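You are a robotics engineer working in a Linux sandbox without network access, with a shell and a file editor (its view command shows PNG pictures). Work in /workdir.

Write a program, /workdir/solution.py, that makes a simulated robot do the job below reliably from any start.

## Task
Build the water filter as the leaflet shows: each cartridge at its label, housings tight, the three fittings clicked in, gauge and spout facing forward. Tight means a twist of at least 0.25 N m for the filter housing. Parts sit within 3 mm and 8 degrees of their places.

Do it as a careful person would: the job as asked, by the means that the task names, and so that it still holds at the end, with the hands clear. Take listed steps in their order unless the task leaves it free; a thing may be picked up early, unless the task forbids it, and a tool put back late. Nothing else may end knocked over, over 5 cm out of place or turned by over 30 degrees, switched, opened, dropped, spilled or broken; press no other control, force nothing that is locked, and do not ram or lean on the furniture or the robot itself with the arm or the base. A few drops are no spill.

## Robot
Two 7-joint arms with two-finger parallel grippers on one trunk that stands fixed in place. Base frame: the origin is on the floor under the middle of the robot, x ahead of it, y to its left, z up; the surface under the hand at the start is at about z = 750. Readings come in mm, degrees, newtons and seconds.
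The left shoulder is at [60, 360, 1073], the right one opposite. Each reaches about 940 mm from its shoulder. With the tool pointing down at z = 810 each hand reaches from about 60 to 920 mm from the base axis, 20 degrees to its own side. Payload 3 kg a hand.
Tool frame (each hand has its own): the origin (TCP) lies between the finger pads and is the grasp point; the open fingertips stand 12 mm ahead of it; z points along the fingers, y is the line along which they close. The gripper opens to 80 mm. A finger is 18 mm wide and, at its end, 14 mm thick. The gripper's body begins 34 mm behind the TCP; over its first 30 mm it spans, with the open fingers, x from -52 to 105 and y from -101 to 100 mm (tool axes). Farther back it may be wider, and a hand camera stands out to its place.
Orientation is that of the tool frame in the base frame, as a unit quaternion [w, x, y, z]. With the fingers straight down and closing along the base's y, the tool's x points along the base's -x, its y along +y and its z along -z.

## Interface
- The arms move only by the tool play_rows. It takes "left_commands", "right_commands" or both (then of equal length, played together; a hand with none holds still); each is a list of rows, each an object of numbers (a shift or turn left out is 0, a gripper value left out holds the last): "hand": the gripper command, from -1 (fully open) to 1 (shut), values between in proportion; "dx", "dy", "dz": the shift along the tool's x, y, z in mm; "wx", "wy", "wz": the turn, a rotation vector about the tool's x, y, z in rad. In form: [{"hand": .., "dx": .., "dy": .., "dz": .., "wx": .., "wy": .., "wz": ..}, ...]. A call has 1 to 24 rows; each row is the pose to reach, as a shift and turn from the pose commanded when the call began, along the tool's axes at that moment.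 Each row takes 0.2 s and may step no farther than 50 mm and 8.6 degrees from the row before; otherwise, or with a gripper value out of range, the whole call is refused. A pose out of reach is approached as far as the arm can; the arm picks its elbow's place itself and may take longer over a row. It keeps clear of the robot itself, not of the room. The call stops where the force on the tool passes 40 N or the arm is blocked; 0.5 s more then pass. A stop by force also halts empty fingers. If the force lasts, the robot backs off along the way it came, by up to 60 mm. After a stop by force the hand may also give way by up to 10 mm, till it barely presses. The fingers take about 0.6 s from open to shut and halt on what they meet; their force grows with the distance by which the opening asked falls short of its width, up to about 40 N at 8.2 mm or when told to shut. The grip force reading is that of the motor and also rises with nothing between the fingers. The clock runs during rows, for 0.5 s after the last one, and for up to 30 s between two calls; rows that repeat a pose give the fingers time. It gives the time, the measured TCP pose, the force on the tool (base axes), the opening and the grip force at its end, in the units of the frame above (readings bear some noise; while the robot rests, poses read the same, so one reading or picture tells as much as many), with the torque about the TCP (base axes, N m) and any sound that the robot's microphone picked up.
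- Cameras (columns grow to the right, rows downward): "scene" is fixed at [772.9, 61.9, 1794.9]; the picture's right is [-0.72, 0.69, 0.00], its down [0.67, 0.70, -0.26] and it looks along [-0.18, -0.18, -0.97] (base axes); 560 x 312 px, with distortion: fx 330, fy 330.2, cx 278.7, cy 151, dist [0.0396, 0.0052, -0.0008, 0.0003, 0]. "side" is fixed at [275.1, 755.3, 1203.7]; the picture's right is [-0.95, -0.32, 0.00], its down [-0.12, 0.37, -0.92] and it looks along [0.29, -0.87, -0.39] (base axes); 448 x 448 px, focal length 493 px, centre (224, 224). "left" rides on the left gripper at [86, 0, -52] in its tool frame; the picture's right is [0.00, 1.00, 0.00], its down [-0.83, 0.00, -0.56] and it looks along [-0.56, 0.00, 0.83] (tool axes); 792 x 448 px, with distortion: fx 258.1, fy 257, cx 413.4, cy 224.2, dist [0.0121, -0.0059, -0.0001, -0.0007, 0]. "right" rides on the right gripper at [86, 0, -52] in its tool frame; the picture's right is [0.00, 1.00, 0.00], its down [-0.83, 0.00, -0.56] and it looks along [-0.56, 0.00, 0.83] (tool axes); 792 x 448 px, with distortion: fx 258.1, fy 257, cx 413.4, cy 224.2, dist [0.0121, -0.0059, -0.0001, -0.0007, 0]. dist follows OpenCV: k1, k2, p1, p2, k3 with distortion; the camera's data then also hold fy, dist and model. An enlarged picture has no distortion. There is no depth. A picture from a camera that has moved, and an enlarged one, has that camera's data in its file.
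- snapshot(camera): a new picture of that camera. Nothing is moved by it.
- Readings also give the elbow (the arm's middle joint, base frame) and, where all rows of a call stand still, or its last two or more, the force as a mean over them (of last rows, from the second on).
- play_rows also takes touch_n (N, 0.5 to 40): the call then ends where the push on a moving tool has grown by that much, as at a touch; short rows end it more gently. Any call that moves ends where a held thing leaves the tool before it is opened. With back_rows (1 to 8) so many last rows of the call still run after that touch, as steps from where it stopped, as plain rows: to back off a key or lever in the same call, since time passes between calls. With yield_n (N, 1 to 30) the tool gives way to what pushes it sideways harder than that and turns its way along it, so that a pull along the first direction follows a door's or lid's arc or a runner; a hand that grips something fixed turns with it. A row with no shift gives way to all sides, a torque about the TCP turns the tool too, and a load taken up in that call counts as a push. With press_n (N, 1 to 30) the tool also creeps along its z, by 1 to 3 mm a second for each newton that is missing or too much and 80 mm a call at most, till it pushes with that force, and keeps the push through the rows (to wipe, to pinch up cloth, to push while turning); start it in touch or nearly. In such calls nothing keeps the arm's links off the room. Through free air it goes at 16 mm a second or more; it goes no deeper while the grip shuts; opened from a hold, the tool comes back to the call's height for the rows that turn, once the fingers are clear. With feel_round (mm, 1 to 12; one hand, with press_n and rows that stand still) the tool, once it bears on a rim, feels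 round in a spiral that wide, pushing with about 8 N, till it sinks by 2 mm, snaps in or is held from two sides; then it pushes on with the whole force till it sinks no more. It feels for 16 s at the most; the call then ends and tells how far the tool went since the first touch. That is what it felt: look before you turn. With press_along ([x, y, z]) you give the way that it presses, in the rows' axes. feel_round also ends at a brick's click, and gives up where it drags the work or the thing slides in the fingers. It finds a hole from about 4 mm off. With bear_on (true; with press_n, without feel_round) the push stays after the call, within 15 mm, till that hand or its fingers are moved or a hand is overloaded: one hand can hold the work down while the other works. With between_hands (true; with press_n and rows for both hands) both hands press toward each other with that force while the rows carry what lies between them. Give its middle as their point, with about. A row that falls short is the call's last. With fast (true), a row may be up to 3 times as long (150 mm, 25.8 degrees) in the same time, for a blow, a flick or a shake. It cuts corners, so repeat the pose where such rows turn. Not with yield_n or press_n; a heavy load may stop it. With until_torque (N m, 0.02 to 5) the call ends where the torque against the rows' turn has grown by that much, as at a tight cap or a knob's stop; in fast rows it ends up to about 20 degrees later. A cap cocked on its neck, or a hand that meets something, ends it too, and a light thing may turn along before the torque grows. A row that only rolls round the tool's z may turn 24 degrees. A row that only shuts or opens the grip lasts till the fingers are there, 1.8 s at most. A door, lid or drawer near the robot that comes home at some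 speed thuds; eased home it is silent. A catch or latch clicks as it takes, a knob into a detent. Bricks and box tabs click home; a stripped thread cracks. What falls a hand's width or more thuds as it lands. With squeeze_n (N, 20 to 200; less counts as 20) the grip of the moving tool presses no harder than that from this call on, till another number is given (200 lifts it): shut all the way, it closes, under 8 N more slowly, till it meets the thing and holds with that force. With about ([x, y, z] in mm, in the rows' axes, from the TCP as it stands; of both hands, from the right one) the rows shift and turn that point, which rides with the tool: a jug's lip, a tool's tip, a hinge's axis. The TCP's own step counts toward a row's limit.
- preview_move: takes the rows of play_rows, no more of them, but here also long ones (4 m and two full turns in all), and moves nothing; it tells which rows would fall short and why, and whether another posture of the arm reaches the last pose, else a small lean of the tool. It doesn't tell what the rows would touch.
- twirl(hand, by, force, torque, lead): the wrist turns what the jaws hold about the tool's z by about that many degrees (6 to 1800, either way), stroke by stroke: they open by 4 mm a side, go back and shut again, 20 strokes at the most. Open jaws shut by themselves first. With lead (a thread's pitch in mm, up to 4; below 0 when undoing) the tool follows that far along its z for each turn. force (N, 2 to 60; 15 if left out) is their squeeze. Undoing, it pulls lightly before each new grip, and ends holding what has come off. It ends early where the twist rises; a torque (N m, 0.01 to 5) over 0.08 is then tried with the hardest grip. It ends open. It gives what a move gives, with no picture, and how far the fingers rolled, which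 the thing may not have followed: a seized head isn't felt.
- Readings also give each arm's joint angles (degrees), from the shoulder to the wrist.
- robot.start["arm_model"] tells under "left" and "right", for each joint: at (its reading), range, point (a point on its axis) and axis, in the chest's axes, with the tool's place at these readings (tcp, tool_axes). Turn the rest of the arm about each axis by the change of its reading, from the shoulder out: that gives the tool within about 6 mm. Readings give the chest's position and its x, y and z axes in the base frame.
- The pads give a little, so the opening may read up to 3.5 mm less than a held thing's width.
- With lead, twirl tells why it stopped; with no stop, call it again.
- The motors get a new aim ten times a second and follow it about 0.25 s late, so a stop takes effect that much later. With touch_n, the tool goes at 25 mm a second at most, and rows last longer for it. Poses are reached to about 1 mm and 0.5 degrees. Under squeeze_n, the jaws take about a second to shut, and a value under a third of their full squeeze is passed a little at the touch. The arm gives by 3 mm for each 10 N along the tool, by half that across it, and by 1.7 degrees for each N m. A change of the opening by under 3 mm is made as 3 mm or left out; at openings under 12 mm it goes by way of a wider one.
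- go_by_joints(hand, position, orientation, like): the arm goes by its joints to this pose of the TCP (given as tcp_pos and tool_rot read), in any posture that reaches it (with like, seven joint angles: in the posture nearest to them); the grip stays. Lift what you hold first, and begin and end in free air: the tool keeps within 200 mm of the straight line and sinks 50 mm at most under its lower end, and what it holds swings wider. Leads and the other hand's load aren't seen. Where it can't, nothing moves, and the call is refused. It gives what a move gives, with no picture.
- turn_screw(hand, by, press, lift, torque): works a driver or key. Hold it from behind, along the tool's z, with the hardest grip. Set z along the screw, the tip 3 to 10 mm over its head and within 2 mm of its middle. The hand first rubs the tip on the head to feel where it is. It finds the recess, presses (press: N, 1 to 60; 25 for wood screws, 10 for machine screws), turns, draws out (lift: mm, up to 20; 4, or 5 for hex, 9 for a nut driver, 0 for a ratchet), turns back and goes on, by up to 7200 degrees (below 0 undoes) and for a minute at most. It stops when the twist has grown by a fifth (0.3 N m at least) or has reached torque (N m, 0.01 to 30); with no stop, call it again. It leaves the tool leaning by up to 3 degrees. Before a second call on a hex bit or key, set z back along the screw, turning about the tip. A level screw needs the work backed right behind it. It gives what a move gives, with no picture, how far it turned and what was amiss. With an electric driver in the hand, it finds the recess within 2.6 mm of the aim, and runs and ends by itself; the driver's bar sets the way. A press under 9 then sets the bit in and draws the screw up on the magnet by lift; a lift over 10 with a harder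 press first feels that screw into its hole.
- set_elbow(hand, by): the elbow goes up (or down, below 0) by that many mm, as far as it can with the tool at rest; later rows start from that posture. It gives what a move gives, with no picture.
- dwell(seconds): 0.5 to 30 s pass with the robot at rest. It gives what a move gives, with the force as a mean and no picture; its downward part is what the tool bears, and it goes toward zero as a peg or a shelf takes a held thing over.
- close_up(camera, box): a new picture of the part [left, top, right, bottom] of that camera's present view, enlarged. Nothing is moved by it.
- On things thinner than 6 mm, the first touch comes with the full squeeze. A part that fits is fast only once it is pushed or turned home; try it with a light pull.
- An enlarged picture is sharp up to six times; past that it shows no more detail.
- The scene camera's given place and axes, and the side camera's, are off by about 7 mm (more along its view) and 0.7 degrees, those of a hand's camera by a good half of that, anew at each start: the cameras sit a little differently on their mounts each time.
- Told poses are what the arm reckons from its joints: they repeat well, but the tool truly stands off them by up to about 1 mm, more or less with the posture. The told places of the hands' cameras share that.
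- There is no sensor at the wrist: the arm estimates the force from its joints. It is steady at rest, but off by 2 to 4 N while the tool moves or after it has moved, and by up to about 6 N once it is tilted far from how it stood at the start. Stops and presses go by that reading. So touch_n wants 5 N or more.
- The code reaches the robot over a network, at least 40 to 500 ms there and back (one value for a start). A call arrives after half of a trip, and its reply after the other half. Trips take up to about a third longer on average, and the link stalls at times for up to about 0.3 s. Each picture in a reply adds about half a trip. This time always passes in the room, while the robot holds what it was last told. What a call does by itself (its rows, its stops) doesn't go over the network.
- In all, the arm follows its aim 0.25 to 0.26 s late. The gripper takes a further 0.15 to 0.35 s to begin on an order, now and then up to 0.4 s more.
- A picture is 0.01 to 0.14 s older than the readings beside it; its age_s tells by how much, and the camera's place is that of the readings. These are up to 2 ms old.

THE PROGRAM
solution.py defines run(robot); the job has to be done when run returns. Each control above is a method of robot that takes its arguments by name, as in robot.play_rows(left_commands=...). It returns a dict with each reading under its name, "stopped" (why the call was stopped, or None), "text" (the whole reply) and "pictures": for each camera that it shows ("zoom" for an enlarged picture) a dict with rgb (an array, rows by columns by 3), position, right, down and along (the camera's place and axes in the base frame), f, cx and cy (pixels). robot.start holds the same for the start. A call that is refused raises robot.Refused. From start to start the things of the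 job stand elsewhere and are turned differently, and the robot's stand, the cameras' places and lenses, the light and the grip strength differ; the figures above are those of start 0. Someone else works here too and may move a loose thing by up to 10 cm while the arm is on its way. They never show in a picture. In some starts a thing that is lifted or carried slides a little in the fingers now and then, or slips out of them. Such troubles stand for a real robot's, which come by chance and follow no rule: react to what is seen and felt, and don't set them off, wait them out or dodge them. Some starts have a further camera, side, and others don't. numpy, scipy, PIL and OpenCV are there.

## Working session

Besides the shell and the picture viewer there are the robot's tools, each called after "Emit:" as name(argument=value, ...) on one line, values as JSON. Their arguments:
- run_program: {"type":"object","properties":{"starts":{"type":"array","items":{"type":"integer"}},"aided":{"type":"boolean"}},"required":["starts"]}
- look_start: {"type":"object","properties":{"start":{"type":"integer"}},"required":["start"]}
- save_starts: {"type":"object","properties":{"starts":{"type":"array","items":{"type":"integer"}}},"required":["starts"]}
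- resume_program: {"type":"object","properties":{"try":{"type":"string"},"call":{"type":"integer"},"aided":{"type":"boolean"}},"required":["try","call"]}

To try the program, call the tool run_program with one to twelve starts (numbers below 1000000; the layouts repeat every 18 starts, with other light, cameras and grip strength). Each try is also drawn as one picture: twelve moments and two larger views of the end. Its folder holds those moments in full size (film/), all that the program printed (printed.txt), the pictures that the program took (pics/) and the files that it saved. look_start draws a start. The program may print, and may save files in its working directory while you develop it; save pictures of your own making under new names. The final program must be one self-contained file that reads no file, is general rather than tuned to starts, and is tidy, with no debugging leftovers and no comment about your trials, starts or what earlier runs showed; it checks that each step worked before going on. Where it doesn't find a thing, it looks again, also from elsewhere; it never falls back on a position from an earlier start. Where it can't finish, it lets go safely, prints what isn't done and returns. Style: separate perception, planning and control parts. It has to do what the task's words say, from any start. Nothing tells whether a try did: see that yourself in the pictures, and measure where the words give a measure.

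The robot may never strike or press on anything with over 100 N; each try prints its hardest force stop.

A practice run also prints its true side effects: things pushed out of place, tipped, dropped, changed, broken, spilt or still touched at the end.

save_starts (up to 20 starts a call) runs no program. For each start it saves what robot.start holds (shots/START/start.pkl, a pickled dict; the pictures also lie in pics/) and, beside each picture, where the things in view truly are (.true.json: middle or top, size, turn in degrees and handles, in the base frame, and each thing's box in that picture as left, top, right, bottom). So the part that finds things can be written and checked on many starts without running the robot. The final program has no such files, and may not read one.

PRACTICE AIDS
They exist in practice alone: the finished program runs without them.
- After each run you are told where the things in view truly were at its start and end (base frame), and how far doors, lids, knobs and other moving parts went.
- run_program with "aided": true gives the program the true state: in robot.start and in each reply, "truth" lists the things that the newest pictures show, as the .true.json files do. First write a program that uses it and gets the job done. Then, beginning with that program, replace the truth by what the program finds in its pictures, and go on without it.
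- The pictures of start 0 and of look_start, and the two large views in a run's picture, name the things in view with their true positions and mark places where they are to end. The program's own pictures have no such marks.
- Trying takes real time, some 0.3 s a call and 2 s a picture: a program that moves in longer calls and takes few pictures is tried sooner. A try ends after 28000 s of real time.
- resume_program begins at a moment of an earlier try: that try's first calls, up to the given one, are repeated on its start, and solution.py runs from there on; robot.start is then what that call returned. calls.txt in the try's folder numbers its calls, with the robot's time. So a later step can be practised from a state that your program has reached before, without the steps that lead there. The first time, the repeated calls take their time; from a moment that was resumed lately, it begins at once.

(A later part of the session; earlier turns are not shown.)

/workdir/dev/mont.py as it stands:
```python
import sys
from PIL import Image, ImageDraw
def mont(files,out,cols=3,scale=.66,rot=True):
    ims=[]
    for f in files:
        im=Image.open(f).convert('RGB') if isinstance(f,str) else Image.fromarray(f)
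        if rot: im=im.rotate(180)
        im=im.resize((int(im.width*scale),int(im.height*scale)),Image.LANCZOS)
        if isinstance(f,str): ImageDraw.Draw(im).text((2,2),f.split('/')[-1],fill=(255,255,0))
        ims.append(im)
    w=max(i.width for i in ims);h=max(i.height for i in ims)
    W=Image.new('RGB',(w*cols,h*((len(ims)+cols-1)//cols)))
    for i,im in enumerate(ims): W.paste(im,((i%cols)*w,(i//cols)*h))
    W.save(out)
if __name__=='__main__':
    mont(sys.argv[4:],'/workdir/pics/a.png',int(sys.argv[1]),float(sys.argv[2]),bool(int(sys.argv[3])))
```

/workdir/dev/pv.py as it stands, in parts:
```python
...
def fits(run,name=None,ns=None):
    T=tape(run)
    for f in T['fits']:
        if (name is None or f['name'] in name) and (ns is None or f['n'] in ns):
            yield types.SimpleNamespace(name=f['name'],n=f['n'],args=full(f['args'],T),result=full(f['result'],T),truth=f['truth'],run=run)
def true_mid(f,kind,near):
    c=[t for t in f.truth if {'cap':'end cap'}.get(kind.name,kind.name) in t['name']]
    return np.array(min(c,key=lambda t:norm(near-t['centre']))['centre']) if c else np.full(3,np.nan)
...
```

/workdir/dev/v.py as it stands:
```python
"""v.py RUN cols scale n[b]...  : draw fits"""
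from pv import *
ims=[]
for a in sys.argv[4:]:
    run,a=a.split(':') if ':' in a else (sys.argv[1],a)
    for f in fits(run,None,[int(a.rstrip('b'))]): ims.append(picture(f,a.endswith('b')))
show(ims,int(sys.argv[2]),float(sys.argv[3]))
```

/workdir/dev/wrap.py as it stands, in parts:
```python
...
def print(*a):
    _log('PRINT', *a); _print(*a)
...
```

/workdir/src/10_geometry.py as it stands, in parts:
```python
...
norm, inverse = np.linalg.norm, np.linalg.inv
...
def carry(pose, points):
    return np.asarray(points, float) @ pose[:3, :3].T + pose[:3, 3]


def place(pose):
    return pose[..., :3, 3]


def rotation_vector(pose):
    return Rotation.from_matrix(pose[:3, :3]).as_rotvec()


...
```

```bash
cd /workdir; L=runs/021_start1/log.txt; grep -n "STATE\|PRINT" $L | head -24; awk '/STATE 327/,/STATE 392/' $L | grep -v "park(" | cut -c1-220 | head -120
```

```text
1:STATE 174
91:PRINT #174 t229 sediment l sl15 c2.5 goal -> 4
92:STATE 217
149:PRINT #217 t271 mineral l sl15 c4.7 goal -> 5
150:STATE 243
210:PRINT #243 t305 carbon l sl0 c1.3 goal -> 6
211:STATE 270
279:PRINT #270 t338 cap l sl0 c1.3 goal -> 7
280:STATE 299
347:PRINT #299 t373 cap l sl0 c0.8 goal -> 8
348:STATE 327
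413:PRINT #327 t404 cap l sl12 c4.3 goal -> 9
414:STATE 355
464:PRINT Looking again: no housing lies where a hand can take it.
511:STATE 392
1057:PRINT #392 t465 housing r sl0 c1.6 goal -> 9
1058:PRINT Looking again: the housing does not get tight.
1107:STATE 921
1187:PRINT #921 t1116 housing r sl0 c1.7 goal -> 9
1188:PRINT Looking again: the housing does not go into its place.
1245:STATE 981
1326:PRINT #981 t1256 housing r sl0 c1.7 goal -> 9
1327:PRINT Looking again: the housing does not go into its place.
1384:STATE 1042
STATE 327
choose_move()
  in_reach(Move(cap[530.6, 200.6, 762.1] z[0.0, 0.01, 1.0] yaw0 s0.86 right cost3.7 slant0 w45 pick[530.6 200.8 769.6 z[-0.002, -0.014, -1.0] yaw160.1] drop[658.5 -170.2 876.0 z[0.0, -0.002, -1.0] yaw-129.8] GOAL))
    #328 preview_move 'right hand would fall short: row 3, 4, 5 (row 3: the arm would meet the other arm; short by 164.0 mm and 5.0 degrees; another posture of the arm reaches the last pose)'
    = False
  in_reach(Move(cap[530.6, 200.6, 762.1] z[0.0, 0.01, 1.0] yaw0 s0.86 right cost4.1 slant0 w45 pick[530.6 200.8 769.6 z[-0.002, -0.014, -1.0] yaw-109.9] drop[658.5 -170.2 876.0 z[0.0, -0.002, -1.0] yaw-129.8] GOAL))
    #329 preview_move 'right hand would fall short: row 3, 4, 5 (row 3: the arm would meet the other arm; short by 132.0 mm and 15.0 degrees; another posture of the arm reaches the last pose)'
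    = False
  in_reach(Move(cap[530.6, 200.6, 762.1] z[0.0, 0.01, 1.0] yaw0 s0.86 right cost4.2 slant0 w45 pick[530.6 200.8 769.6 z[-0.002, -0.014, -1.0] yaw-39.9] drop[658.5 -170.2 876.0 z[0.0, -0.002, -1.0] yaw-129.8] GOAL))
    #330 preview_move 'right hand would fall short: row 3, 4, 5, 6 (row 3: the arm would meet the other arm; short by 38.0 mm and 8.0 degrees; another posture of the arm reaches the last pose)'
    = False
  in_reach(Move(cap[530.6, 200.6, 762.1] z[0.0, 0.01, 1.0] yaw0 s0.86 left cost4.3 slant12 w45 pick[530.6 200.8 771.2 z[-0.161, -0.148, -0.976] yaw40.0] drop[658.5 -170.2 877.6 z[0.16, -0.135, -0.978] yaw140.3] GOAL))
    #331 preview_move 'every row is in reach'
    #332 preview_move 'every row is in reach'
    = True
  = Move(cap[530.6, 200.6, 762.1] z[0.0, 0.01, 1.0] yaw0 s0.86 left cost4.3 slant12 w45 pick[530.6 200.8 771.2 z[-0.161, -0.148, -0.976] yaw40.0] drop[658.5 -170.2 877.6 z[0.16, -0.135, -0.978] yaw140.3] GOAL)
carry_out(Move(cap[530.6, 200.6, 762.1] z[0.0, 0.01, 1.0] yaw0 s0.86 left cost4.3 slant12 w45 pick[530.6 200.8 771.2 z[-0.161, -0.148, -0.976] yaw40.0] drop[658.5 -170.2 877.6 z[0.16, -0.135, -0.978] yaw140.3] GOAL))
  aim(left, Move(cap[530.6, 200.6, 762.1] z[0.0, 0.01, 1.0] yaw0 s0.86 left cost4.3 slant12 w45 pick[530.6 200.8 771.2 z[-0.161, -0.148, -0.976] yaw40.0] drop[658.5 -170.2 877.6 z[0.16, -0.135, -0.978] yaw140.3] GOAL))
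    #333 t409 l 14r dx235.27 dy37.42 dz30.13 wx0.15 wy-0.20 wz1.57  -> [532.8, 204.3, 906.6] F[0.3, -2.6, -0.2] T[0.36, 0.09, 0.0] w60.0 
    #334 t411 l 5r dx12.68 dy-0.52 dz54.38  -> [532.8, 204.4, 850.3] F[0.3, 0.3, 1.4] T[-0.07, -0.02, 0.06] w60.0 
    #335 close_up pic26 {'camera': 'left', 'box': [294, 111, 534, 247]}
    look_closely(cap[530.6, 200.6, 762.1] z[0.0, 0.01, 1.0] yaw0 s0.86)
      = cap[530.4, 200.7, 761.1] z[0.0, 0.0, 1.0] yaw0 s0.93 | true [530.0, 201.0, 761.0] err [ 0.44 -0.29  0.06]
    = [530.5 200.7 770.2 z[-0.161, -0.134, -0.978] yaw40.1]
  pick_up(left, Move(cap[530.4, 200.7, 761.1] z[0.0, 0.0, 1.0] yaw0 s0.86 left cost4.3 slant12 w45 pick[530.6 200.8 771.2 z[-0.161, -0.148, -0.976] yaw40.0] drop[658.5 -170.2 877.6 z[0.16, -0.135, -0.978] yaw140.3] GOAL)
    #336 t412 l 1r dx0.04 dy0.22 dz0.22 wx0.01 wy0.01  -> [532.9, 204.8, 850.3] F[0.9, 0.9, 1.3] T[-0.14, 0.08, 0.07] w60.0 
    #337 t413 l 4r dx9.65 dy0.14 dz44.79  -> [533.2, 205.1, 804.1] F[0.3, -0.4, 1.6] T[0.02, 0.04, 0.04] w60.0 
    #338 t415 l 5r dx2.03 dy0.15 dz9.72 {'touch_n': 8} -> [533.7, 205.3, 795.1] F[0.3, -0.7, 2.1] T[0.1, 0.06, 0.05] w60.0 
    #339 t417 l 9r dx-0.16 dy0.07 dz25.28 {'touch_n': 8} -> [528.8, 201.4, 769.6] F[1.1, -0.1, 0.9] T[0.1, 0.14, 0.03] w60.0 
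    #340 t419 l 1r hand1.00  -> [528.8, 201.4, 769.7] F[1.3, -0.1, 0.8] T[0.12, 0.19, 0.0] w44.8 
    #341 t420 l 3r dx-4.36 dy-0.31 dz-19.44  -> [528.4, 201.3, 790.1] F[0.7, -1.0, 0.1] T[0.07, 0.16, 0.03] w44.8 
  set_down(left, Move(cap[530.4, 200.7, 761.1] z[0.0, 0.0, 1.0] yaw0 s0.86 left cost4.3 slant12 w45 pick[530.6 200.8 771.2 z[-0.161, -0.148, -0.976] yaw40.0] drop[658.5 -170.2 877.6 z[0.16, -0.135, -0.978] yaw140.3] GOAL
    sight_target(left, Move(cap[530.4, 200.7, 761.1] z[0.0, 0.0, 1.0] yaw0 s0.86 left cost4.3 slant12 w45 pick[530.6 200.8 771.2 z[-0.161, -0.148, -0.976] yaw40.0] drop[658.5 -170.2 877.6 z[0.16, -0.135, -0.978] yaw140.3
      #342 t422 l 6r dx-25.53 dy-0.99 dz-116.92  -> [528.0, 201.5, 909.3] F[1.1, -0.7, -0.3] T[-0.01, 0.22, 0.03] w44.8 
      #343 t426 l 16r dx-133.21 dy391.86 dz25.79 wx-0.37 wy-0.01 wz-1.71  -> [677.6, -185.6, 909.5] F[0.1, -0.6, 0.5] T[-0.02, 0.15, 0.04] w44.8 
      #344 t427 l 1r dx0.91 dy-0.14 dz3.65  -> [677.3, -185.6, 905.2] F[-0.5, -0.8, 1.1] T[0.1, 0.05, 0.09] w44.8 
      #345 close_up pic27 {'camera': 'left', 'box': [278, 227, 549, 381]}
      look_at_held(cap, [3.5 0.0 14.5 z[-0.21, -0.006, -0.978] yaw180.0])
        = [3.2 -0.3 12.6 z[-0.192, -0.011, -0.981] yaw180.0] s0.79
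      sight_base(left, ndarray)
        #346 close_up pic28 {'camera': 'left', 'box': [169, 0, 792, 352]}
        locate([658.1 -85.4 781.4 z[-0.0, 0.002, 1.0] yaw0.2], ndarray, 0.50)
          = [658.1 -85.4 781.6 z[-0.0, 0.001, 1.0] yaw0.1] s0.73
      = [658.3 -170.3 862.7 z[-0.0, 0.001, 1.0] yaw-39.9]
    #347 t428 l 1r dx24.29 dy0.01 dz-4.82 wy0.02  -> [658.2, -169.9, 904.0] F[0.0, -1.9, -0.8] T[0.13, 0.03, 0.13] w44.8 
    #348 t429 l 2r dx2.83 dy0.11 dz13.98  -> [658.7, -169.9, 890.2] F[0.7, -0.8, 1.3] T[0.14, 0.04, 0.09] w44.8 
    #349 t431 l 7r dx3.80 dy0.06 dz18.58 {'touch_n': 8} -> [658.9, -170.6, 876.1] F[0.4, 0.2, 8.0] T[0.13, 0.02, -0.03] w44.8 
  let_go(left)
    #350 t433 l 1r hand-0.50  -> [658.7, -170.6, 876.1] F[0.4, -0.2, 2.0] T[0.2, 0.09, -0.04] w59.6 
    #351 t434 l 3r dx-0.21 dy-0.06 dz-25.44  -> [655.0, -166.6, 896.4] F[-0.6, -0.4, 0.7] T[0.05, -0.07, 0.07] w59.6 
    = cap[659.2, -171.0, 869.4] z[-0.01, 0.0, 1.0] yaw-40 s1.00 | true [677.0, -185.0, 897.0] err [-17.77  14.   -27.57]
  is_home(left, Goal, cap[659.2, -171.0, 869.4] z[-0.01, 0.0, 1.0] yaw-40 s1.00)
    #352 t435 l 1r dx-1.75 dy0.18 dz-10.91  -> [655.1, -166.5, 907.4] F[0.4, -0.7, -0.3] T[0.04, 0.02, 0.05] w59.6 
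    #353 t436 l 1r dx-4.62 dy-0.33 dz-23.01  -> [654.8, -166.3, 931.6] F[-0.3, -0.4, 0.4] T[0.0, -0.07, 0.1] w59.6 
    sight_base(left, ndarray)
      #354 close_up pic29 {'camera': 'left', 'box': [212, 0, 672, 260]}
      locate([658.1 -85.4 781.6 z[-0.0, 0.001, 1.0] yaw0.1], ndarray, 0.50)
        = [658.0 -85.0 781.5 z[-0.001, 0.001, 1.0] yaw0.1] s0.74
    #355 close_up pic30 {'camera': 'left', 'box': [291, 141, 534, 278]}
    look_at_seated(cap, [658.0 -169.9 862.6 z[-0.001, 0.001, 1.0] yaw0.1])
      = [659.4 -171.0 862.1 z[-0.007, 0.007, 1.0] yaw0.1] s0.92
    = True
PRINT #327 t404 cap l sl12 c4.3 goal -> 9
STATE 355
choose_move()
  in_reach(Move(housing[699.3, -300.6, 803.5] z[-0.02, -0.02, 1.0] yaw-0 s0.60 right cost1.2 slant0 w54 pick[698.6 -301.2 835.0 z[0.022, 0.019, -1.0] yaw-130.0] drop[657.7 0.1 872.4 z[0.001, -0.001, -1.0] yaw-129.9] GOAL
    #356 preview_move 'every row is in reach'
    #357 preview_move 'right hand would fall short: row 2, 3, 4 (row 2: the arm would meet the other arm; short by 163.0 mm and 17.0 degrees; no clear posture reaches the last pose from here)'
    = False
  in_reach(Move(housing[699.3, -300.6, 803.5] z[-0.02, -0.02, 1.0] yaw-0 s0.60 right cost1.3 slant0 w54 pick[698.6 -301.2 835.0 z[0.022, 0.019, -1.0] yaw-130.0] drop[657.7 0.1 872.4 z[0.001, -0.001, -1.0] yaw-99.9] GOAL)
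    #358 preview_move 'every row is in reach'
    #359 preview_move 'right hand would fall short: row 2, 3, 4 (row 2: the arm would meet the other arm; short by 145.0 mm and 25.0 degrees; no clear posture reaches the last pose from here; it does with the tool turned
    = False
  in_reach(Move(housing[699.3, -300.6, 803.5] z[-0.02, -0.02, 1.0] yaw-0 s0.60 right cost1.3 slant0 w54 pick[698.6 -301.2 835.0 z[0.022, 0.019, -1.0] yaw-130.0] drop[657.7 0.1 872.4 z[0.001, -0.001, -1.0] yaw-69.9] GOAL)
    #360 preview_move 'every row is in reach'
    #361 preview_move 'right hand would fall short: row 2, 3, 4, 5 (row 2: the arm would meet the other arm; short by 37.0 mm and 8.0 degrees; no clear posture reaches the last pose from here)'
    = False
  in_reach(Move(housing[699.3, -300.6, 803.5] z[-0.02, -0.02, 1.0] yaw-0 s0.60 right cost1.6 slant0 w54 pick[698.6 -301.2 835.0 z[0.022, 0.019, -1.0] yaw-130.0] drop[657.7 0.1 872.4 z[0.001, -0.001, -1.0] yaw140.1] GOAL)
    #362 preview_move 'every row is in reach'
    #363 preview_move 'right hand would fall short: row 2, 3, 4 (row 2: the arm would meet the other arm; short by 177.0 mm and 15.0 degrees; no clear posture reaches the last pose from here; it does with the tool turned
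    = False
  in_reach(Move(housing[699.3, -300.6, 803.5] z[-0.02, -0.02, 1.0] yaw-0 s0.60 right cost0.9 slant0 w54 pick[698.6 -301.2 835.0 z[0.022, 0.019, -1.0] yaw-130.0] drop[657.9 -84.9 872.5 z[0.001, -0.001, -1.0] yaw-129.9] GO
    #364 preview_move 'every row is in reach'
    #365 preview_move 'right hand would fall short: row 2, 3, 4 (row 2: the arm would meet the other arm; short by 93.0 mm and 11.0 degrees; no clear posture reaches the last pose from here)'
    = False
  in_reach(Move(housing[699.3, -300.6, 803.5] z[-0.02, -0.02, 1.0] yaw-0 s0.60 right cost1.0 slant0 w54 pick[698.6 -301.2 835.0 z[0.022, 0.019, -1.0] yaw-130.0] drop[657.9 -84.9 872.5 z[0.001, -0.001, -1.0] yaw-99.9] GOA
    #366 preview_move 'every row is in reach'
    #367 preview_move 'right hand would fall short: row 2, 3, 4 (row 2: the arm would meet the other arm; short by 88.0 mm and 18.0 degrees; no clear posture reaches the last pose from here)'
    = False
  in_reach(Move(housing[699.3, -300.6, 803.5] z[-0.02, -0.02, 1.0] yaw-0 s0.60 right cost1.1 slant0 w54 pick[698.6 -301.2 835.0 z[0.022, 0.019, -1.0] yaw-130.0] drop[657.9 -84.9 872.5 z[0.001, -0.001, -1.0] yaw-69.9] GOA
    #368 preview_move 'every row is in reach'
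    #369 preview_move 'right hand would fall short: row 3, 4, 5 (row 3: the arm would meet the other arm; short by 85.0 mm and 23.0 degrees; no clear posture reaches the last pose from here)'
    = False
  in_reach(Move(housing[699.3, -300.6, 803.5] z[-0.02, -0.02, 1.0] yaw-0 s0.60 right cost1.2 slant0 w54 pick[698.6 -301.2 835.0 z[0.022, 0.019, -1.0] yaw-130.0] drop[657.9 -84.9 872.5 z[0.001, -0.001, -1.0] yaw130.1] GOA
    #370 preview_move 'every row is in reach'
    #371 preview_move 'right hand would fall short: row 2, 3, 4 (row 2: the arm would meet the other arm; short by 56.0 mm and 7.0 degrees; no clear posture reaches the last pose from here)'
    = False
  in_reach(Move(housing[699.3, -300.6, 803.5] z[-0.02, -0.02, 1.0] yaw-0 s0.60 right cost0.7 slant0 w54 pick[698.6 -301.2 835.0 z[0.022, 0.019, -1.0] yaw-130.0] drop[658.0 -169.9 872.6 z[0.001, -0.001, -1.0] yaw-129.9] G
    #372 preview_move 'every row is in reach'
    #373 preview_move 'right hand would fall short: row 3, 4 (row 3: the arm would meet the other arm; short by 149.0 mm and 21.0 degrees; no clear posture reaches the last pose from here)'
    = False
  in_reach(Move(housing[699.3, -300.6, 803.5] z[-0.02, -0.02, 1.0] yaw-0 s0.60 right cost0.7 slant0 w54 pick[698.6 -301.2 835.0 z[0.022, 0.019, -1.0] yaw-130.0] drop[658.0 -169.9 872.6 z[0.001, -0.001, -1.0] yaw-99.9] GO
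    #374 preview_move 'every row is in reach'
    #375 preview_move 'right hand would fall short: row 3, 4 (row 3: the arm would meet the other arm; short by 102.0 mm and 23.0 degrees; no clear posture reaches the last pose from here)'
    = False
  in_reach(Move(housing[699.3, -300.6, 803.5] z[-0.02, -0.02, 1.0] yaw-0 s0.60 right cost0.8 slant0 w54 pick[698.6 -301.2 835.0 z[0.022, 0.019, -1.0] yaw-130.0] drop[658.0 -169.9 872.6 z[0.001, -0.001, -1.0] yaw130.1] GO
    #376 preview_move 'every row is in reach'
    #377 preview_move 'right hand would fall short: row 2, 3, 4 (row 2: the arm would meet the other arm; short by 11.0 mm and 2.0 degrees; no clear posture reaches the last pose from here)'
    = False
  in_reach(Move(housing[699.3, -300.6, 803.5] z[-0.02, -0.02, 1.0] yaw-0 s0.60 right cost0.8 slant0 w54 pick[698.6 -301.2 835.0 z[0.022, 0.019, -1.0] yaw-130.0] drop[658.0 -169.9 872.6 z[0.001, -0.001, -1.0] yaw-69.9] GO
    #378 preview_move 'every row is in reach'
    #379 preview_move 'right hand would fall short: row 3, 4, 5 (row 3: the arm would meet the other arm; short by 12.0 mm and 4.0 degrees; no clear posture reaches the last pose from here)'
    = False
PRINT Looking again: no housing lies where a hand can take it.
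make_safe()
  #380 t449 l 1r hand-0.79  -> [654.6, -166.4, 931.3] F[-0.1, -0.5, 0.0] T[-0.01, -0.05, 0.1] w71.6 
  #381 t450 l 3r dx0.13 dy-0.12 dz-24.93  -> [650.8, -162.7, 955.7] F[0.9, -1.1, 1.0] T[0.1, 0.07, 0.05] w71.6 
survey()
  overview(left)
    #382 t453 l 11r dx120.82 dy-75.52 dz-77.84 wx-0.12 wy0.17 wz-1.13  -> [500.5, -134.7, 1009.6] F[0.3, -0.3, 1.2] T[0.08, 0.02, 0.08] w71.6 
```

```bash
cd /workdir && L=runs/021_start1/log.txt; awk '/STATE 392/,/STATE 921/' $L | grep -v "park(" | cut -c1-200 | sed -n '8,130p'
```

```text
carry_out(Move(housing[701.5, -299.9, 802.8] z[0.0, 0.0, 1.0] yaw-0 s0.58 right cost1.6 slant0 w54 pick[701.6 -299.8 834.3 z[-0.003, -0.003, -1.0] yaw-130.0] drop[657.7 0.1 872.4 z[0.001, -0.001, -1.0
  aim(right, Move(housing[701.5, -299.9, 802.8] z[0.0, 0.0, 1.0] yaw-0 s0.58 right cost1.6 slant0 w54 pick[701.6 -299.8 834.3 z[-0.003, -0.003, -1.0] yaw-130.0] drop[657.7 0.1 872.4 z[0.001, -0.001, -
    #395 t489 r 1r hand-0.70  -> [641.5, -375.1, 1008.6] F[0.5, 0.3, 1.2] T[0.1, 0.11, 0.1] w67.6 
    #396 t491 r 4r dx-86.74 dy43.03 dz95.15 wy0.00 wz-0.43  -> [701.8, -300.7, 914.2] F[1.9, 1.1, 0.7] T[-0.01, 0.39, 0.05] w67.6 
    #397 close_up pic36 {'camera': 'right', 'box': [245, 120, 571, 304]}
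    look_closely(housing[701.5, -299.9, 802.8] z[0.0, 0.0, 1.0] yaw-0 s0.58)
      = housing[700.1, -300.5, 802.8] z[0.0, -0.0, 1.0] yaw0 s0.71 | true [700.0, -300.0, 802.0] err [ 0.06 -0.52  0.84]
    = [700.1 -300.7 834.3 z[-0.0, 0.004, -1.0] yaw-130.0]
  pick_up(right, Move(housing[700.1, -300.5, 802.8] z[0.0, -0.0, 1.0] yaw0 s0.58 right cost1.6 slant0 w54 pick[701.6 -299.8 834.3 z[-0.003, -0.003, -1.0] yaw-130.0] drop[657.7 0.1 872.4 z[0.001, -0.00
    #398 t493 r 1r dx0.96 dy0.71 dz-0.88 wx-0.00 wy-0.01  -> [701.2, -299.6, 914.1] F[1.0, 0.2, 0.9] T[-0.02, 0.15, 0.05] w67.6 
    #399 t494 r 4r dx0.39 dy-0.14 dz45.68  -> [701.5, -299.4, 868.7] F[1.6, 1.4, 0.0] T[-0.18, 0.15, 0.15] w67.6 
    #400 t495 r 1r dx0.61 dy0.01 dz-0.05  -> [701.3, -300.4, 868.8] F[1.5, 1.4, 0.6] T[-0.11, 0.17, 0.11] w67.6 
    #401 t497 r 5r dx0.13 dy0.14 dz9.99 {'touch_n': 8} -> [700.3, -299.9, 858.7] F[0.3, 0.9, 1.0] T[-0.17, 0.07, 0.09] w67.6 
    #402 t499 r 9r dy-0.19 dz24.95 {'touch_n': 8} -> [700.9, -300.5, 834.3] F[0.5, 1.4, 1.5] T[-0.19, 0.03, 0.1] w67.6 
    #403 t501 r 1r hand1.00  -> [700.8, -300.4, 834.3] F[0.3, 1.4, 1.0] T[-0.18, -0.03, 0.06] w54.4 
    #404 t502 r 3r dx-0.01 dy0.01 dz-20.22  -> [700.8, -300.2, 853.8] F[1.5, 2.3, -0.9] T[-0.24, -0.02, -0.01] w54.4 
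  set_down(right, Move(housing[700.1, -300.5, 802.8] z[0.0, -0.0, 1.0] yaw0 s0.58 right cost1.6 slant0 w54 pick[701.6 -299.8 834.3 z[-0.003, -0.003, -1.0] yaw-130.0] drop[657.7 0.1 872.4 z[0.001, -0.0
    sight_target(right, Move(housing[700.1, -300.5, 802.8] z[0.0, -0.0, 1.0] yaw0 s0.58 right cost1.6 slant0 w54 pick[701.6 -299.8 834.3 z[-0.003, -0.003, -1.0] yaw-130.0] drop[657.7 0.1 872.4 z[0.001
      #405 t504 r 6r dx-0.41 dy0.73 dz-118.50  -> [700.7, -300.8, 972.3] F[-0.1, 0.1, -1.3] T[-0.05, -0.14, -0.01] w54.4 
      #406 t507 r 13r dx-203.55 dy250.66 dz1.92 wy0.01 wz-1.57  -> [638.7, 15.4, 972.8] F[1.6, 0.6, 0.3] T[-0.04, 0.06, -0.09] w54.4 
      #407 close_up pic37 {'camera': 'right', 'box': [143, 159, 653, 448]}
      look_at_held(housing, [-0.1 0.0 79.5 z[0.001, 0.002, -1.0] yaw-179.8])
        = [0.1 -0.3 77.3 z[0.011, 0.001, -1.0] yaw-179.9] s0.55
      sight_base(right, ndarray)
        #408 close_up pic38 {'camera': 'right', 'box': [224, 0, 682, 259]}
        locate([658.0 -85.0 781.5 z[-0.001, 0.001, 1.0] yaw0.1], ndarray, 0.50)
          = [656.1 -85.8 781.6 z[-0.0, 0.003, 1.0] yaw-0.1] s0.72
      = [656.3 -0.8 793.3 z[-0.0, 0.003, 1.0] yaw139.9]
    #409 t509 r 1r dx23.14 dy1.14 dz-0.21 wy0.01 wz0.00  -> [655.7, 1.2, 973.3] F[0.8, 1.8, -0.7] T[-0.27, 0.08, 0.04] w54.4 
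    #410 t510 r 2r dx0.05 dy0.14 dz15.92  -> [656.2, 0.4, 956.8] F[0.9, 1.6, 1.5] T[-0.1, -0.06, 0.05] w54.4 
    #411 t514 r 20r dx-1.19 dy-0.06 dz86.44 {'touch_n': 8} -> [657.0, 0.1, 872.2] F[2.4, 0.8, 2.7] T[-0.15, -0.07, -0.03] w54.4 
    #412 t516 r 4r dx-0.36 dy0.17 dz5.49 {'touch_n': 8} -> [657.0, 0.1, 872.2] F[0.6, 1.5, 1.4] T[-0.15, -0.11, -0.05] w54.4 STOP stopped in row 4 (right hand): the force
    #413 t518 r 5r dx-0.97 dy0.55 dz6.09 {'touch_n': 8} -> [656.9, 0.1, 872.2] F[1.0, 1.9, 1.0] T[-0.15, -0.11, -0.04] w54.4 STOP stopped in row 5 (right hand): the force
  let_go(right)
    #414 t519 r 1r hand-0.70  -> [655.8, 0.6, 872.3] F[0.7, 1.3, 0.5] T[-0.04, 0.0, -0.09] w68.4 
    #415 t520 r 3r dx-0.60 dy0.23 dz-25.08  -> [655.2, 0.3, 897.3] F[1.0, 0.6, -0.6] T[-0.17, 0.17, 0.04] w68.4 
    = housing[657.2, -0.8, 842.9] z[-0.0, 0.0, 1.0] yaw140 s1.00 | true [639.0, 17.0, 941.0] err [ 18.2  -17.77 -98.08]
  tighten(housing[657.2, -0.8, 842.9] z[-0.0, 0.0, 1.0] yaw140 s1.00, Goal)
    screw_stroke([656.3 -0.8 785.8 z[-0.0, 0.003, 1.0] yaw-0.1])
      = Stroke(left cost2.1 slant0 sweep230)
    #416 t522 l 1r hand-0.60  -> [429.2, 381.2, 1079.6] F[0.7, -0.6, 0.1] T[0.06, 0.13, -0.01] w63.6 
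      #417 t523 r 1r dx0.36 dy0.49 dz-23.73  -> [654.5, -0.2, 920.7] F[0.2, 1.0, -0.9] T[-0.05, 0.02, -0.08] w68.4 
      #418 t528 r 19r dx73.98 dy435.47 dz-156.88 wx-0.02 wy-0.01 wz2.44  -> [428.6, -377.9, 1080.2] F[1.8, 2.6, 0.7] T[-0.22, 0.34, 0.27] w68.4 
    #419 t530 l 11r dx-225.46 dy-380.78 dz159.01 wz1.14  -> [655.3, -0.2, 922.0] F[-0.6, 0.7, 1.1] T[-0.05, -0.01, 0.02] w63.6 
    sight_base(left, ndarray)
      #420 close_up pic39 {'camera': 'left', 'box': [118, 8, 688, 330]}
      locate([656.1 -85.8 781.6 z[-0.0, 0.003, 1.0] yaw-0.1], ndarray, 0.50)
        = [658.2 -85.2 781.4 z[-0.0, 0.003, 1.0] yaw0.1] s0.68
    #421 t535 l 16r dx-0.06 dy1.77 dz0.18 wz-2.01  -> [657.0, 1.2, 920.7] F[0.6, -0.7, 0.2] T[0.04, 0.16, 0.02] w63.6 
    #422 t538 l 15r dy0.03 dz54.75 {'touch_n': 8} -> [656.8, 0.7, 866.5] F[-0.3, -0.3, 0.5] T[-0.04, -0.11, 0.09] w63.6 
    #423 t540 l 1r hand1.00  -> [657.3, 0.4, 866.6] F[-0.4, -0.6, 0.5] T[0.03, -0.15, 0.06] w54.4 
    #424 t543 l 12r dz1.60 wz4.01 {'until_torque': 0.6} -> [656.5, 0.2, 864.8] F[0.0, -0.3, 1.0] T[0.02, 0.02, -0.03] w54.4 
    #425 t544 l 1r hand-0.60  -> [656.5, 0.2, 864.8] F[0.5, 0.0, 1.1] T[0.03, 0.02, 0.01] w64.4 
    #426 t548 l 12r dz-1.60 wz-4.01  -> [656.9, 0.5, 866.0] F[0.3, -0.1, 0.6] T[-0.09, 0.16, -0.02] w64.4 
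    #427 t549 l 1r hand1.00  -> [656.8, 0.1, 866.1] F[0.0, -0.1, 1.1] T[-0.04, 0.12, 0.03] w54.8 
    #428 t552 l 12r dz1.60 wz4.01 {'until_torque': 0.6} -> [656.7, 0.4, 864.4] F[1.8, -1.5, 0.5] T[0.47, 0.15, -0.04] w54.8 
    #429 t554 l 1r hand-0.60  -> [656.8, 0.5, 864.4] F[0.5, 0.1, 0.6] T[0.01, 0.1, 0.0] w64.8 
    #430 t557 l 12r dz-1.60 wz-4.01  -> [656.6, 0.4, 866.0] F[0.0, -0.7, -0.5] T[0.0, 0.06, 0.02] w64.8 
    #431 t558 l 1r hand1.00  -> [657.4, 0.8, 865.9] F[-0.5, -0.7, -0.6] T[-0.01, 0.02, 0.04] w54.4 
    #432 t561 l 12r dz1.60 wz4.01 {'until_torque': 0.6} -> [656.3, 0.5, 864.3] F[-2.4, -2.6, 0.2] T[0.62, 0.09, 0.14] w54.4 
    #433 t562 l 1r hand-0.60  -> [656.9, 0.2, 864.8] F[-0.3, -2.1, 0.1] T[0.22, -0.05, 0.04] w64.4 
    #434 t565 l 12r dz-1.60 wz-4.01  -> [656.4, 0.1, 866.2] F[0.2, 0.8, 0.8] T[-0.09, 0.07, -0.02] w64.4 
    #435 t567 l 1r hand1.00  -> [656.7, 0.2, 866.2] F[0.5, 0.6, 1.0] T[-0.07, 0.09, -0.06] w54.0 
    #436 t570 l 11r dz1.46 wz3.67 {'until_torque': 0.6} -> [656.9, 0.5, 865.0] F[1.2, -1.1, 0.8] T[0.25, 0.3, -0.03] w54.0 
    #437 t571 l 4r dz0.14 wz0.35 {'until_torque': 0.45} -> [656.9, 0.5, 864.9] F[0.4, -0.9, 1.6] T[0.3, -0.01, -0.05] w54.0 
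    #438 t573 l 1r hand-0.60  -> [657.0, 0.6, 864.9] F[0.4, -0.4, 0.7] T[0.08, 0.08, 0.06] w64.0 
    #439 t576 l 12r dz-1.60 wz-4.01  -> [657.2, 0.6, 865.9] F[-0.3, -0.9, 0.1] T[0.07, 0.02, 0.1] w64.0 
    #440 t578 l 1r hand1.00  -> [656.7, 0.2, 866.6] F[-0.2, -0.5, 1.7] T[0.05, 0.01, 0.13] w54.0 
    #441 t583 l 24r dz0.83 wz2.09 {'until_torque': 0.45} -> [656.8, 0.6, 865.6] F[0.6, 0.1, 0.3] T[-0.12, 0.08, -0.04] w54.0 
    #442 t586 l 22r dz0.76 wz1.92 {'until_torque': 0.45} -> [656.9, 0.7, 865.3] F[1.1, 0.6, 0.3] T[-0.03, 0.07, -0.4] w54.0 STOP stopped in row 11 (left hand): the torqu
    #443 t587 l 1r hand-0.60  -> [656.9, 0.7, 865.3] F[0.7, -0.5, 0.5] T[0.05, 0.11, -0.06] w64.0 
    #444 t590 l 9r dz-1.15 wz-2.90  -> [656.2, 0.3, 866.4] F[0.4, 0.0, 1.0] T[0.04, 0.18, 0.02] w64.0 
    #445 t590 l 1r dx-0.05 dy-0.08 dz0.09 wz0.02  -> [656.4, 0.6, 866.5] F[0.4, -0.2, 1.0] T[0.07, 0.17, 0.04] w64.0 
    #446 t591 l 1r dx-0.07 dy-0.10 dz0.04 wz-0.01  -> [656.3, 0.4, 866.6] F[0.7, -0.5, 0.7] T[0.1, 0.18, 0.05] w64.0 
    #447 t593 l 1r hand1.00  -> [656.5, 0.3, 866.5] F[0.9, -0.6, 0.5] T[0.14, 0.16, 0.01] w54.8 
    #448 t594 l 24r dz0.83 wz2.09 {'until_torque': 0.45} -> [656.5, 0.3, 866.5] F[-0.1, 0.2, 0.9] T[-0.02, 0.05, -0.43] w54.8 STOP stopped in row 2 (left hand): the torque
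    #449 t595 l 1r hand-0.60  -> [656.5, 0.3, 866.5] F[-0.7, -0.4, 0.9] T[0.09, 0.05, 0.08] w64.8 
    #450 t596 l 1r dz-0.02 wz-0.05  -> [656.5, 0.3, 866.5] F[-0.8, -0.6, 0.6] T[0.09, -0.05, 0.05] w64.8 
    #451 t597 l 1r dx-0.39 dy-0.05 dz0.16 wz0.01  -> [656.6, 0.4, 866.5] F[-0.8, -0.6, 0.7] T[0.1, -0.05, 0.04] w64.8 
    #452 t598 l 1r hand1.00  -> [656.6, 0.4, 866.5] F[-0.2, -0.7, 0.2] T[0.11, -0.07, 0.18] w54.8 
    #453 t599 l 24r dz0.83 wz2.09 {'until_torque': 0.45} -> [657.2, 1.0, 866.6] F[1.5, 0.2, -0.6] T[-0.01, 0.12, -0.45] w54.8 STOP stopped in row 2 (left hand): the torque
    #454 t600 l 1r hand-0.60  -> [657.1, 1.0, 866.5] F[-0.6, -0.1, -0.2] T[0.04, 0.03, 0.16] w64.8 
    #455 t601 l 1r dz-0.01 wz-0.03  -> [656.5, 0.0, 866.5] F[0.1, 0.2, 0.7] T[0.03, 0.08, 0.13] w64.8 
    #456 t602 l 1r dx-0.02 dy0.06 dz0.21 wz0.02  -> [656.7, 0.5, 866.4] F[0.1, 0.2, 1.1] T[0.02, 0.08, 0.12] w64.8 
    #457 t604 l 1r hand1.00  -> [656.9, 0.5, 866.5] F[-0.1, 0.0, 1.3] T[0.17, 0.03, 0.2] w54.8 
    #458 t605 l 24r dz0.83 wz2.09 {'until_torque': 0.45} -> [656.8, 0.5, 866.6] F[1.9, -0.4, 0.3] T[0.63, 0.49, -0.35] w54.4 STOP stopped in row 2 (left hand): the torque
    #459 t606 l 1r hand-0.60  -> [656.7, 0.5, 866.6] F[0.9, -0.1, 0.5] T[0.1, 0.12, 0.15] w64.4 
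    #460 t607 l 1r dz-0.01 wz-0.02  -> [656.8, 0.6, 866.6] F[0.6, -0.6, 0.5] T[0.11, 0.1, 0.12] w64.4 
    #461 t607 l 1r dx-0.03 dy0.02 dz0.26 wz0.01  -> [656.9, 0.5, 866.5] F[0.8, -0.2, -0.4] T[0.02, 0.09, 0.15] w64.4 
    #462 t609 l 1r hand1.00  -> [656.9, 0.6, 866.4] F[0.7, -0.3, -0.4] T[0.0, 0.09, -0.01] w54.4 
    #463 t610 l 24r dz0.83 wz2.09 {'until_torque': 0.45} -> [657.1, 0.9, 866.5] F[3.1, -0.9, 0.8] T[0.29, 0.31, -0.43] w54.4 STOP stopped in row 2 (left hand): the torque
    #464 t611 l 1r hand-0.60  -> [656.7, 0.7, 866.3] F[0.4, -1.8, 0.9] T[0.24, 0.08, 0.02] w64.4 
    #465 t612 l 1r wz-0.01  -> [656.7, 0.7, 866.4] F[0.2, -1.1, 0.9] T[0.16, 0.07, 0.0] w64.4 
    #466 t613 l 1r dx0.25 dy-0.06 dz0.08 wz0.00  -> [656.4, 0.2, 866.3] F[0.6, -1.5, 1.2] T[0.21, 0.14, 0.09] w64.4 
    #467 t615 l 1r hand1.00  -> [656.7, 0.4, 866.4] F[-0.4, -0.7, 4.4] T[0.78, 0.72, 0.37] w54.4 
    #468 t616 l 24r dz0.83 wz2.09 {'until_torque': 0.45} -> [656.9, 0.9, 866.5] F[-0.5, 0.8, 3.6] T[0.58, 0.36, -0.32] w54.4 STOP stopped in row 2 (left hand): the torque
    #469 t617 l 1r hand-0.60  -> [656.8, 0.9, 866.5] F[0.0, -0.4, 0.9] T[0.06, -0.01, 0.01] w64.4 
    #470 t618 l 1r dz-0.01 wz-0.01  -> [656.8, 0.8, 866.5] F[-0.6, -0.6, -0.1] T[0.09, 0.0, 0.02] w64.4 
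    #471 t618 l 1r dx0.28 dy-0.14 dz0.15 wz0.02  -> [656.7, 0.4, 866.3] F[-0.5, -0.1, 0.2] T[-0.06, 0.0, -0.06] w64.4 
    #472 t620 l 1r hand1.00  -> [656.6, 0.5, 866.3] F[-0.7, -0.2, 0.3] T[0.14, -0.03, 0.0] w54.4 
    #473 t621 l 24r dz0.83 wz2.09 {'until_torque': 0.45} -> [656.9, 1.6, 866.3] F[2.5, 0.3, 0.9] T[0.18, 0.37, -0.08] w54.8 STOP stopped in row 2 (left hand): the torque
    #474 t622 l 1r hand-0.60  -> [656.4, 0.4, 866.5] F[0.0, -1.2, 0.9] T[0.09, 0.06, 0.21] w63.6 
    #475 t623 l 1r wz-0.01  -> [656.5, 0.4, 866.6] F[0.2, -1.2, 0.8] T[0.12, 0.13, 0.16] w63.6 
    #476 t624 l 1r dx0.07 dy-0.36 dz0.09 wx-0.00  -> [656.5, 0.5, 866.4] F[-0.1, -0.9, 0.9] T[0.09, 0.11, 0.11] w63.6 
    #477 t626 l 1r hand1.00  -> [656.4, 0.5, 866.5] F[-0.1, -0.7, 1.2] T[-0.03, 0.1, 0.11] w54.8 
    #478 t627 l 24r dz0.83 wz2.09 {'until_torque': 0.45} -> [656.8, 1.0, 866.6] F[1.5, -0.5, -0.1] T[0.22, 0.09, -0.45] w54.8 STOP stopped in row 2 (left hand): the torque
    #479 t628 l 1r hand-0.60  -> [656.8, 0.9, 866.6] F[0.0, -0.6, 0.1] T[0.08, 0.05, 0.08] w63.6 
    #480 t629 l 1r dz-0.02 wz-0.04  -> [656.5, 0.6, 866.4] F[-0.3, 0.4, 0.3] T[-0.01, 0.03, 0.1] w63.6 
    #481 t630 l 1r dx0.18 dy-0.24 dz0.20 wz0.02  -> [656.7, 0.9, 866.4] F[-0.2, 0.5, 0.7] T[-0.01, 0.07, 0.1] w63.6 
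    #482 t632 l 1r hand1.00  -> [656.6, 0.8, 866.5] F[-0.2, 0.3, 0.7] T[0.0, 0.07, -0.02] w54.8 
    #483 t633 l 24r dz0.83 wz2.09 {'until_torque': 0.45} -> [656.9, 1.3, 866.7] F[1.9, 0.0, 0.2] T[-0.19, -0.26, -0.63] w54.8 STOP stopped in row 2 (left hand): the torque
    #484 t634 l 1r hand-0.60  -> [656.2, 0.5, 866.6] F[0.1, 0.6, 0.7] T[0.07, 0.12, 0.08] w63.6 
    #485 t635 l 1r dz-0.01 wz-0.03  -> [656.3, 0.6, 866.7] F[-0.3, 0.0, 1.1] T[0.1, 0.08, 0.02] w63.6 
    #486 t636 l 1r dx0.04 dy-0.39 dz0.34 wz0.01  -> [656.2, 0.5, 866.5] F[-0.1, 0.1, 1.3] T[0.11, 0.09, 0.05] w63.6 
    #487 t637 l 1r hand1.00  -> [656.1, 0.6, 866.6] F[-2.7, 1.7, 2.7] T[0.37, 0.33, 0.13] w54.4 
    #488 t638 l 24r dz0.83 wz2.09 {'until_torque': 0.45} -> [656.0, 0.4, 866.5] F[-0.3, 1.0, 0.1] T[-0.04, 0.09, -0.55] w54.4 STOP stopped in row 2 (left hand): the torque
    #489 t639 l 1r hand-0.60  -> [656.0, 0.4, 866.6] F[1.0, 0.2, -0.1] T[0.01, 0.11, 0.04] w64.4 
    #490 t640 l 1r dz-0.01 wz-0.02  -> [655.9, 0.4, 866.5] F[0.1, 0.4, 0.0] T[-0.01, 0.04, -0.02] w64.4 
    #491 t641 l 1r dx-0.64 dy-0.53 dz0.17 wz0.02  -> [657.4, 1.0, 866.4] F[0.2, -0.9, 0.4] T[0.06, 0.1, -0.04] w64.4 
    #492 t642 l 1r hand1.00  -> [656.8, 1.3, 866.3] F[-3.8, 1.1, 4.1] T[0.66, 0.56, 0.26] w54.4 
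    #493 t643 l 24r dz0.83 wz2.09 {'until_torque': 0.45} -> [656.4, 0.7, 866.5] F[-2.9, -1.2, 0.7] T[-0.01, -0.1, -0.43] w54.8 STOP stopped in row 2 (left hand): the torque
    #494 t644 l 1r hand-0.60  -> [656.7, 1.7, 866.3] F[0.3, -1.1, -0.6] T[0.09, 0.14, 0.0] w64.8 
    #495 t645 l 1r dz-0.01 wz-0.02  -> [656.5, 1.6, 866.3] F[0.0, -0.8, -0.6] T[0.07, 0.13, 0.0] w64.8 
```

```bash
cd /workdir && ls -la --time-style=full-iso runs/019_start1 runs/020_start1 runs/021_start1 | cut -c30- | grep -v "\.\.$"; ls -la --time-style=full-iso runs/021_start1/pics | awk 'NR%60==4{print $7,$9}'; ls -la --time-style=full-iso runs/021_start1/film | awk '{print $7,$9}'; uptime
```

```text
 4096 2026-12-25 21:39:14.718944327 +0000 .
 4859 1970-01-01 00:00:00.000000000 +0000 calls.txt
 4096 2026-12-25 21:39:14.614944324 +0000 film
20822 1970-01-01 00:00:00.000000000 +0000 film.png
41763 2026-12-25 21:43:14.471007094 +0000 log.txt
 4096 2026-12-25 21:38:56.780816384 +0000 pics
  186 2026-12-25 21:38:56.914943677 +0000 printed.txt
87477 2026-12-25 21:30:52.959607982 +0000 solution.py
75649 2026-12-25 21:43:14.490953091 +0000 tape.pkl



4096 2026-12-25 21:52:11.342972712 +0000 .
4050 1970-01-01 00:00:00.000000000 +0000 calls.txt
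4096 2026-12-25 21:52:11.334972712 +0000 film
2655 1970-01-01 00:00:00.000000000 +0000 film.png
 498 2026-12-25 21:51:43.162168464 +0000 log.txt
 518 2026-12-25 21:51:43.158971682 +0000 printed.txt
7477 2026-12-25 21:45:18.938790186 +0000 solution.py
4919 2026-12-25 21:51:43.162283994 +0000 tape.pkl



  4096 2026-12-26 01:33:06.159457165 +0000 .
 52260 1970-01-01 00:00:00.000000000 +0000 calls.txt
  4096 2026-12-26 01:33:05.459457140 +0000 film
411610 1970-01-01 00:00:00.000000000 +0000 film.png
387708 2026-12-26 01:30:14.060151324 +0000 log.txt
 20480 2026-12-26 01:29:39.344279163 +0000 pics
  2616 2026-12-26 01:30:14.055450875 +0000 printed.txt
 94322 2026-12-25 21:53:10.484114779 +0000 solution.py
566629 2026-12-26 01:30:14.511450892 +0000 tape.pkl
00:00:00.000000000 1002_zoom.json
00:00:00.000000000 1159_left.json
00:00:00.000000000 1312_zoom.json
00:00:00.000000000 1465_left.json
00:00:00.000000000 1619_zoom.json
00:00:00.000000000 1777_left.json
00:00:00.000000000 1929_zoom.json
00:00:00.000000000 2064_zoom.json
00:00:00.000000000 2221_zoom.json
00:00:00.000000000 265_zoom.json
00:00:00.000000000 449_zoom.json
 
01:33:05.459457140 .
01:33:06.159457165 ..
00:00:00.000000000 00_0s.png
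00:00:00.000000000 01_92s.png
00:00:00.000000000 02_191s.png
00:00:00.000000000 03_372s.png
00:00:00.000000000 04_705s.png
00:00:00.000000000 05_963s.png
00:00:00.000000000 06_1501s.png
00:00:00.000000000 07_2087s.png
00:00:00.000000000 08_2732s.png
00:00:00.000000000 09_3202s.png
00:00:00.000000000 10_3737s.png
00:00:00.000000000 11_4285s.png
 01:33:51 up  6:49,  0 users,  load average: 0.01, 0.06, 0.02
```

```bash
cd /workdir/dev && python - <<'EOF'
from pv import *
for f in fits('021',['look_at_held']):
    k,h,v=f.args; r=f.result.pose
    mid=lambda H:carry(v.tool@H,k.middle)
    t=true_mid(f,k,mid(h))
    print(f.n,k.name,'fit-prior(tool)',place(r)-place(h),'swing',np.degrees(rotation_vector(r@inverse(h))),f"s{f.result.score:.2f}",'prior-true',mid(h)-t,'fit-true',mid(r)-t)
    if f.n>1100: break
EOF
python v.py 021 2 .9 345b 345 407b 407
```

```text
207 sediment fit-prior(tool) [-0.6  -0.77 -0.2 ] swing [ 0.31  0.13 -0.12] s0.62 prior-true [1.5  0.11 0.11] fit-true [ 1.75 -0.68  0.45]
233 mineral fit-prior(tool) [-0.62  0.34 -0.12] swing [-0.23 -0.2  -0.17] s0.70 prior-true [1.54 0.01 0.15] fit-true [1.01 0.03 0.11]
260 carbon fit-prior(tool) [-0.7  -0.29 -0.57] swing [ 0.01 -0.05  0.05] s0.95 prior-true [ 0.86 -0.43 -0.46] fit-true [ 0.47 -1.04  0.11]
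289 cap fit-prior(tool) [-0.79 -0.51 -0.96] swing [ 0.14 -1.53  0.07] s0.90 prior-true [ 1.08 -0.58 -0.25] fit-true [ 1.24 -1.37  0.71]
317 cap fit-prior(tool) [-0.65 -0.42 -1.36] swing [ 0.46 -1.67  0.06] s0.86 prior-true [ 1.96 -0.49 -0.83] fit-true [ 1.99 -1.09  0.52]
345 cap fit-prior(tool) [-0.27 -0.3  -1.94] swing [-0.26 -1.05  0.07] s0.79 prior-true [ 1.68 -0.72 -0.67] fit-true [ 1.28 -0.79  1.28]
407 housing fit-prior(tool) [ 0.23 -0.26 -2.12] swing [-0.09 -0.6  -0.11] s0.55 prior-true [-0.84 -0.47  0.29] fit-true [-0.06 -0.66  2.41]
934 housing fit-prior(tool) [ 0.11  0.4  -1.82] swing [-0.5  -0.28 -0.07] s0.65 prior-true [ 0.29 -1.53  1.13] fit-true [ 0.55 -1.72  2.94]
944 housing fit-prior(tool) [-0.26  0.06 -0.8 ] swing [-0.   -0.23  0.01] s0.65 prior-true [ 0.71 -0.57  1.82] fit-true [ 0.61 -0.57  2.61]
954 housing fit-prior(tool) [-0.17  0.21 -0.72] swing [-0.09 -0.23  0.02] s0.66 prior-true [ 0.43 -0.88  1.31] fit-true [ 0.34 -0.99  2.02]
994 housing fit-prior(tool) [ 0.24  0.23 -1.98] swing [-0.2  -0.26 -0.01] s0.64 prior-true [ 0.17 -1.18  0.17] fit-true [ 0.47 -1.51  2.15]
1005 housing fit-prior(tool) [ 0.25  0.47 -1.38] swing [-0.41  0.32 -0.  ] s0.66 prior-true [ 0.45 -0.55  1.29] fit-true [ 0.35 -0.64  2.66]
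1015 housing fit-prior(tool) [-0.07 -1.03 -1.26] swing [ 0.7  -0.4  -0.01] s0.65 prior-true [-0.04 -1.46  1.  ] fit-true [ 0.46 -1.29  2.26]
1055 housing fit-prior(tool) [ 0.14  0.27 -2.17] swing [-0.48 -0.56 -0.13] s0.64 prior-true [-0.09 -1.16  0.03] fit-true [ 0.47 -1.43  2.2 ]
1065 housing fit-prior(tool) [ 1.35 -0.27 -0.49] swing [ 0.22  1.01 -0.  ] s0.64 prior-true [-0.2  -0.74  1.88] fit-true [ 0.25 -1.    2.37]
1075 housing fit-prior(tool) [ 1.01  0.06 -0.54] swing [-0.05  0.75 -0.  ] s0.64 prior-true [ 0.25 -1.14  2.43] fit-true [ 0.54 -1.4   2.96]
1114 housing fit-prior(tool) [ 0.26  0.31 -2.08] swing [-0.12 -0.58  0.06] s0.65 prior-true [ 0.19 -0.39 -0.19] fit-true [ 0.63 -1.03  1.89]
```

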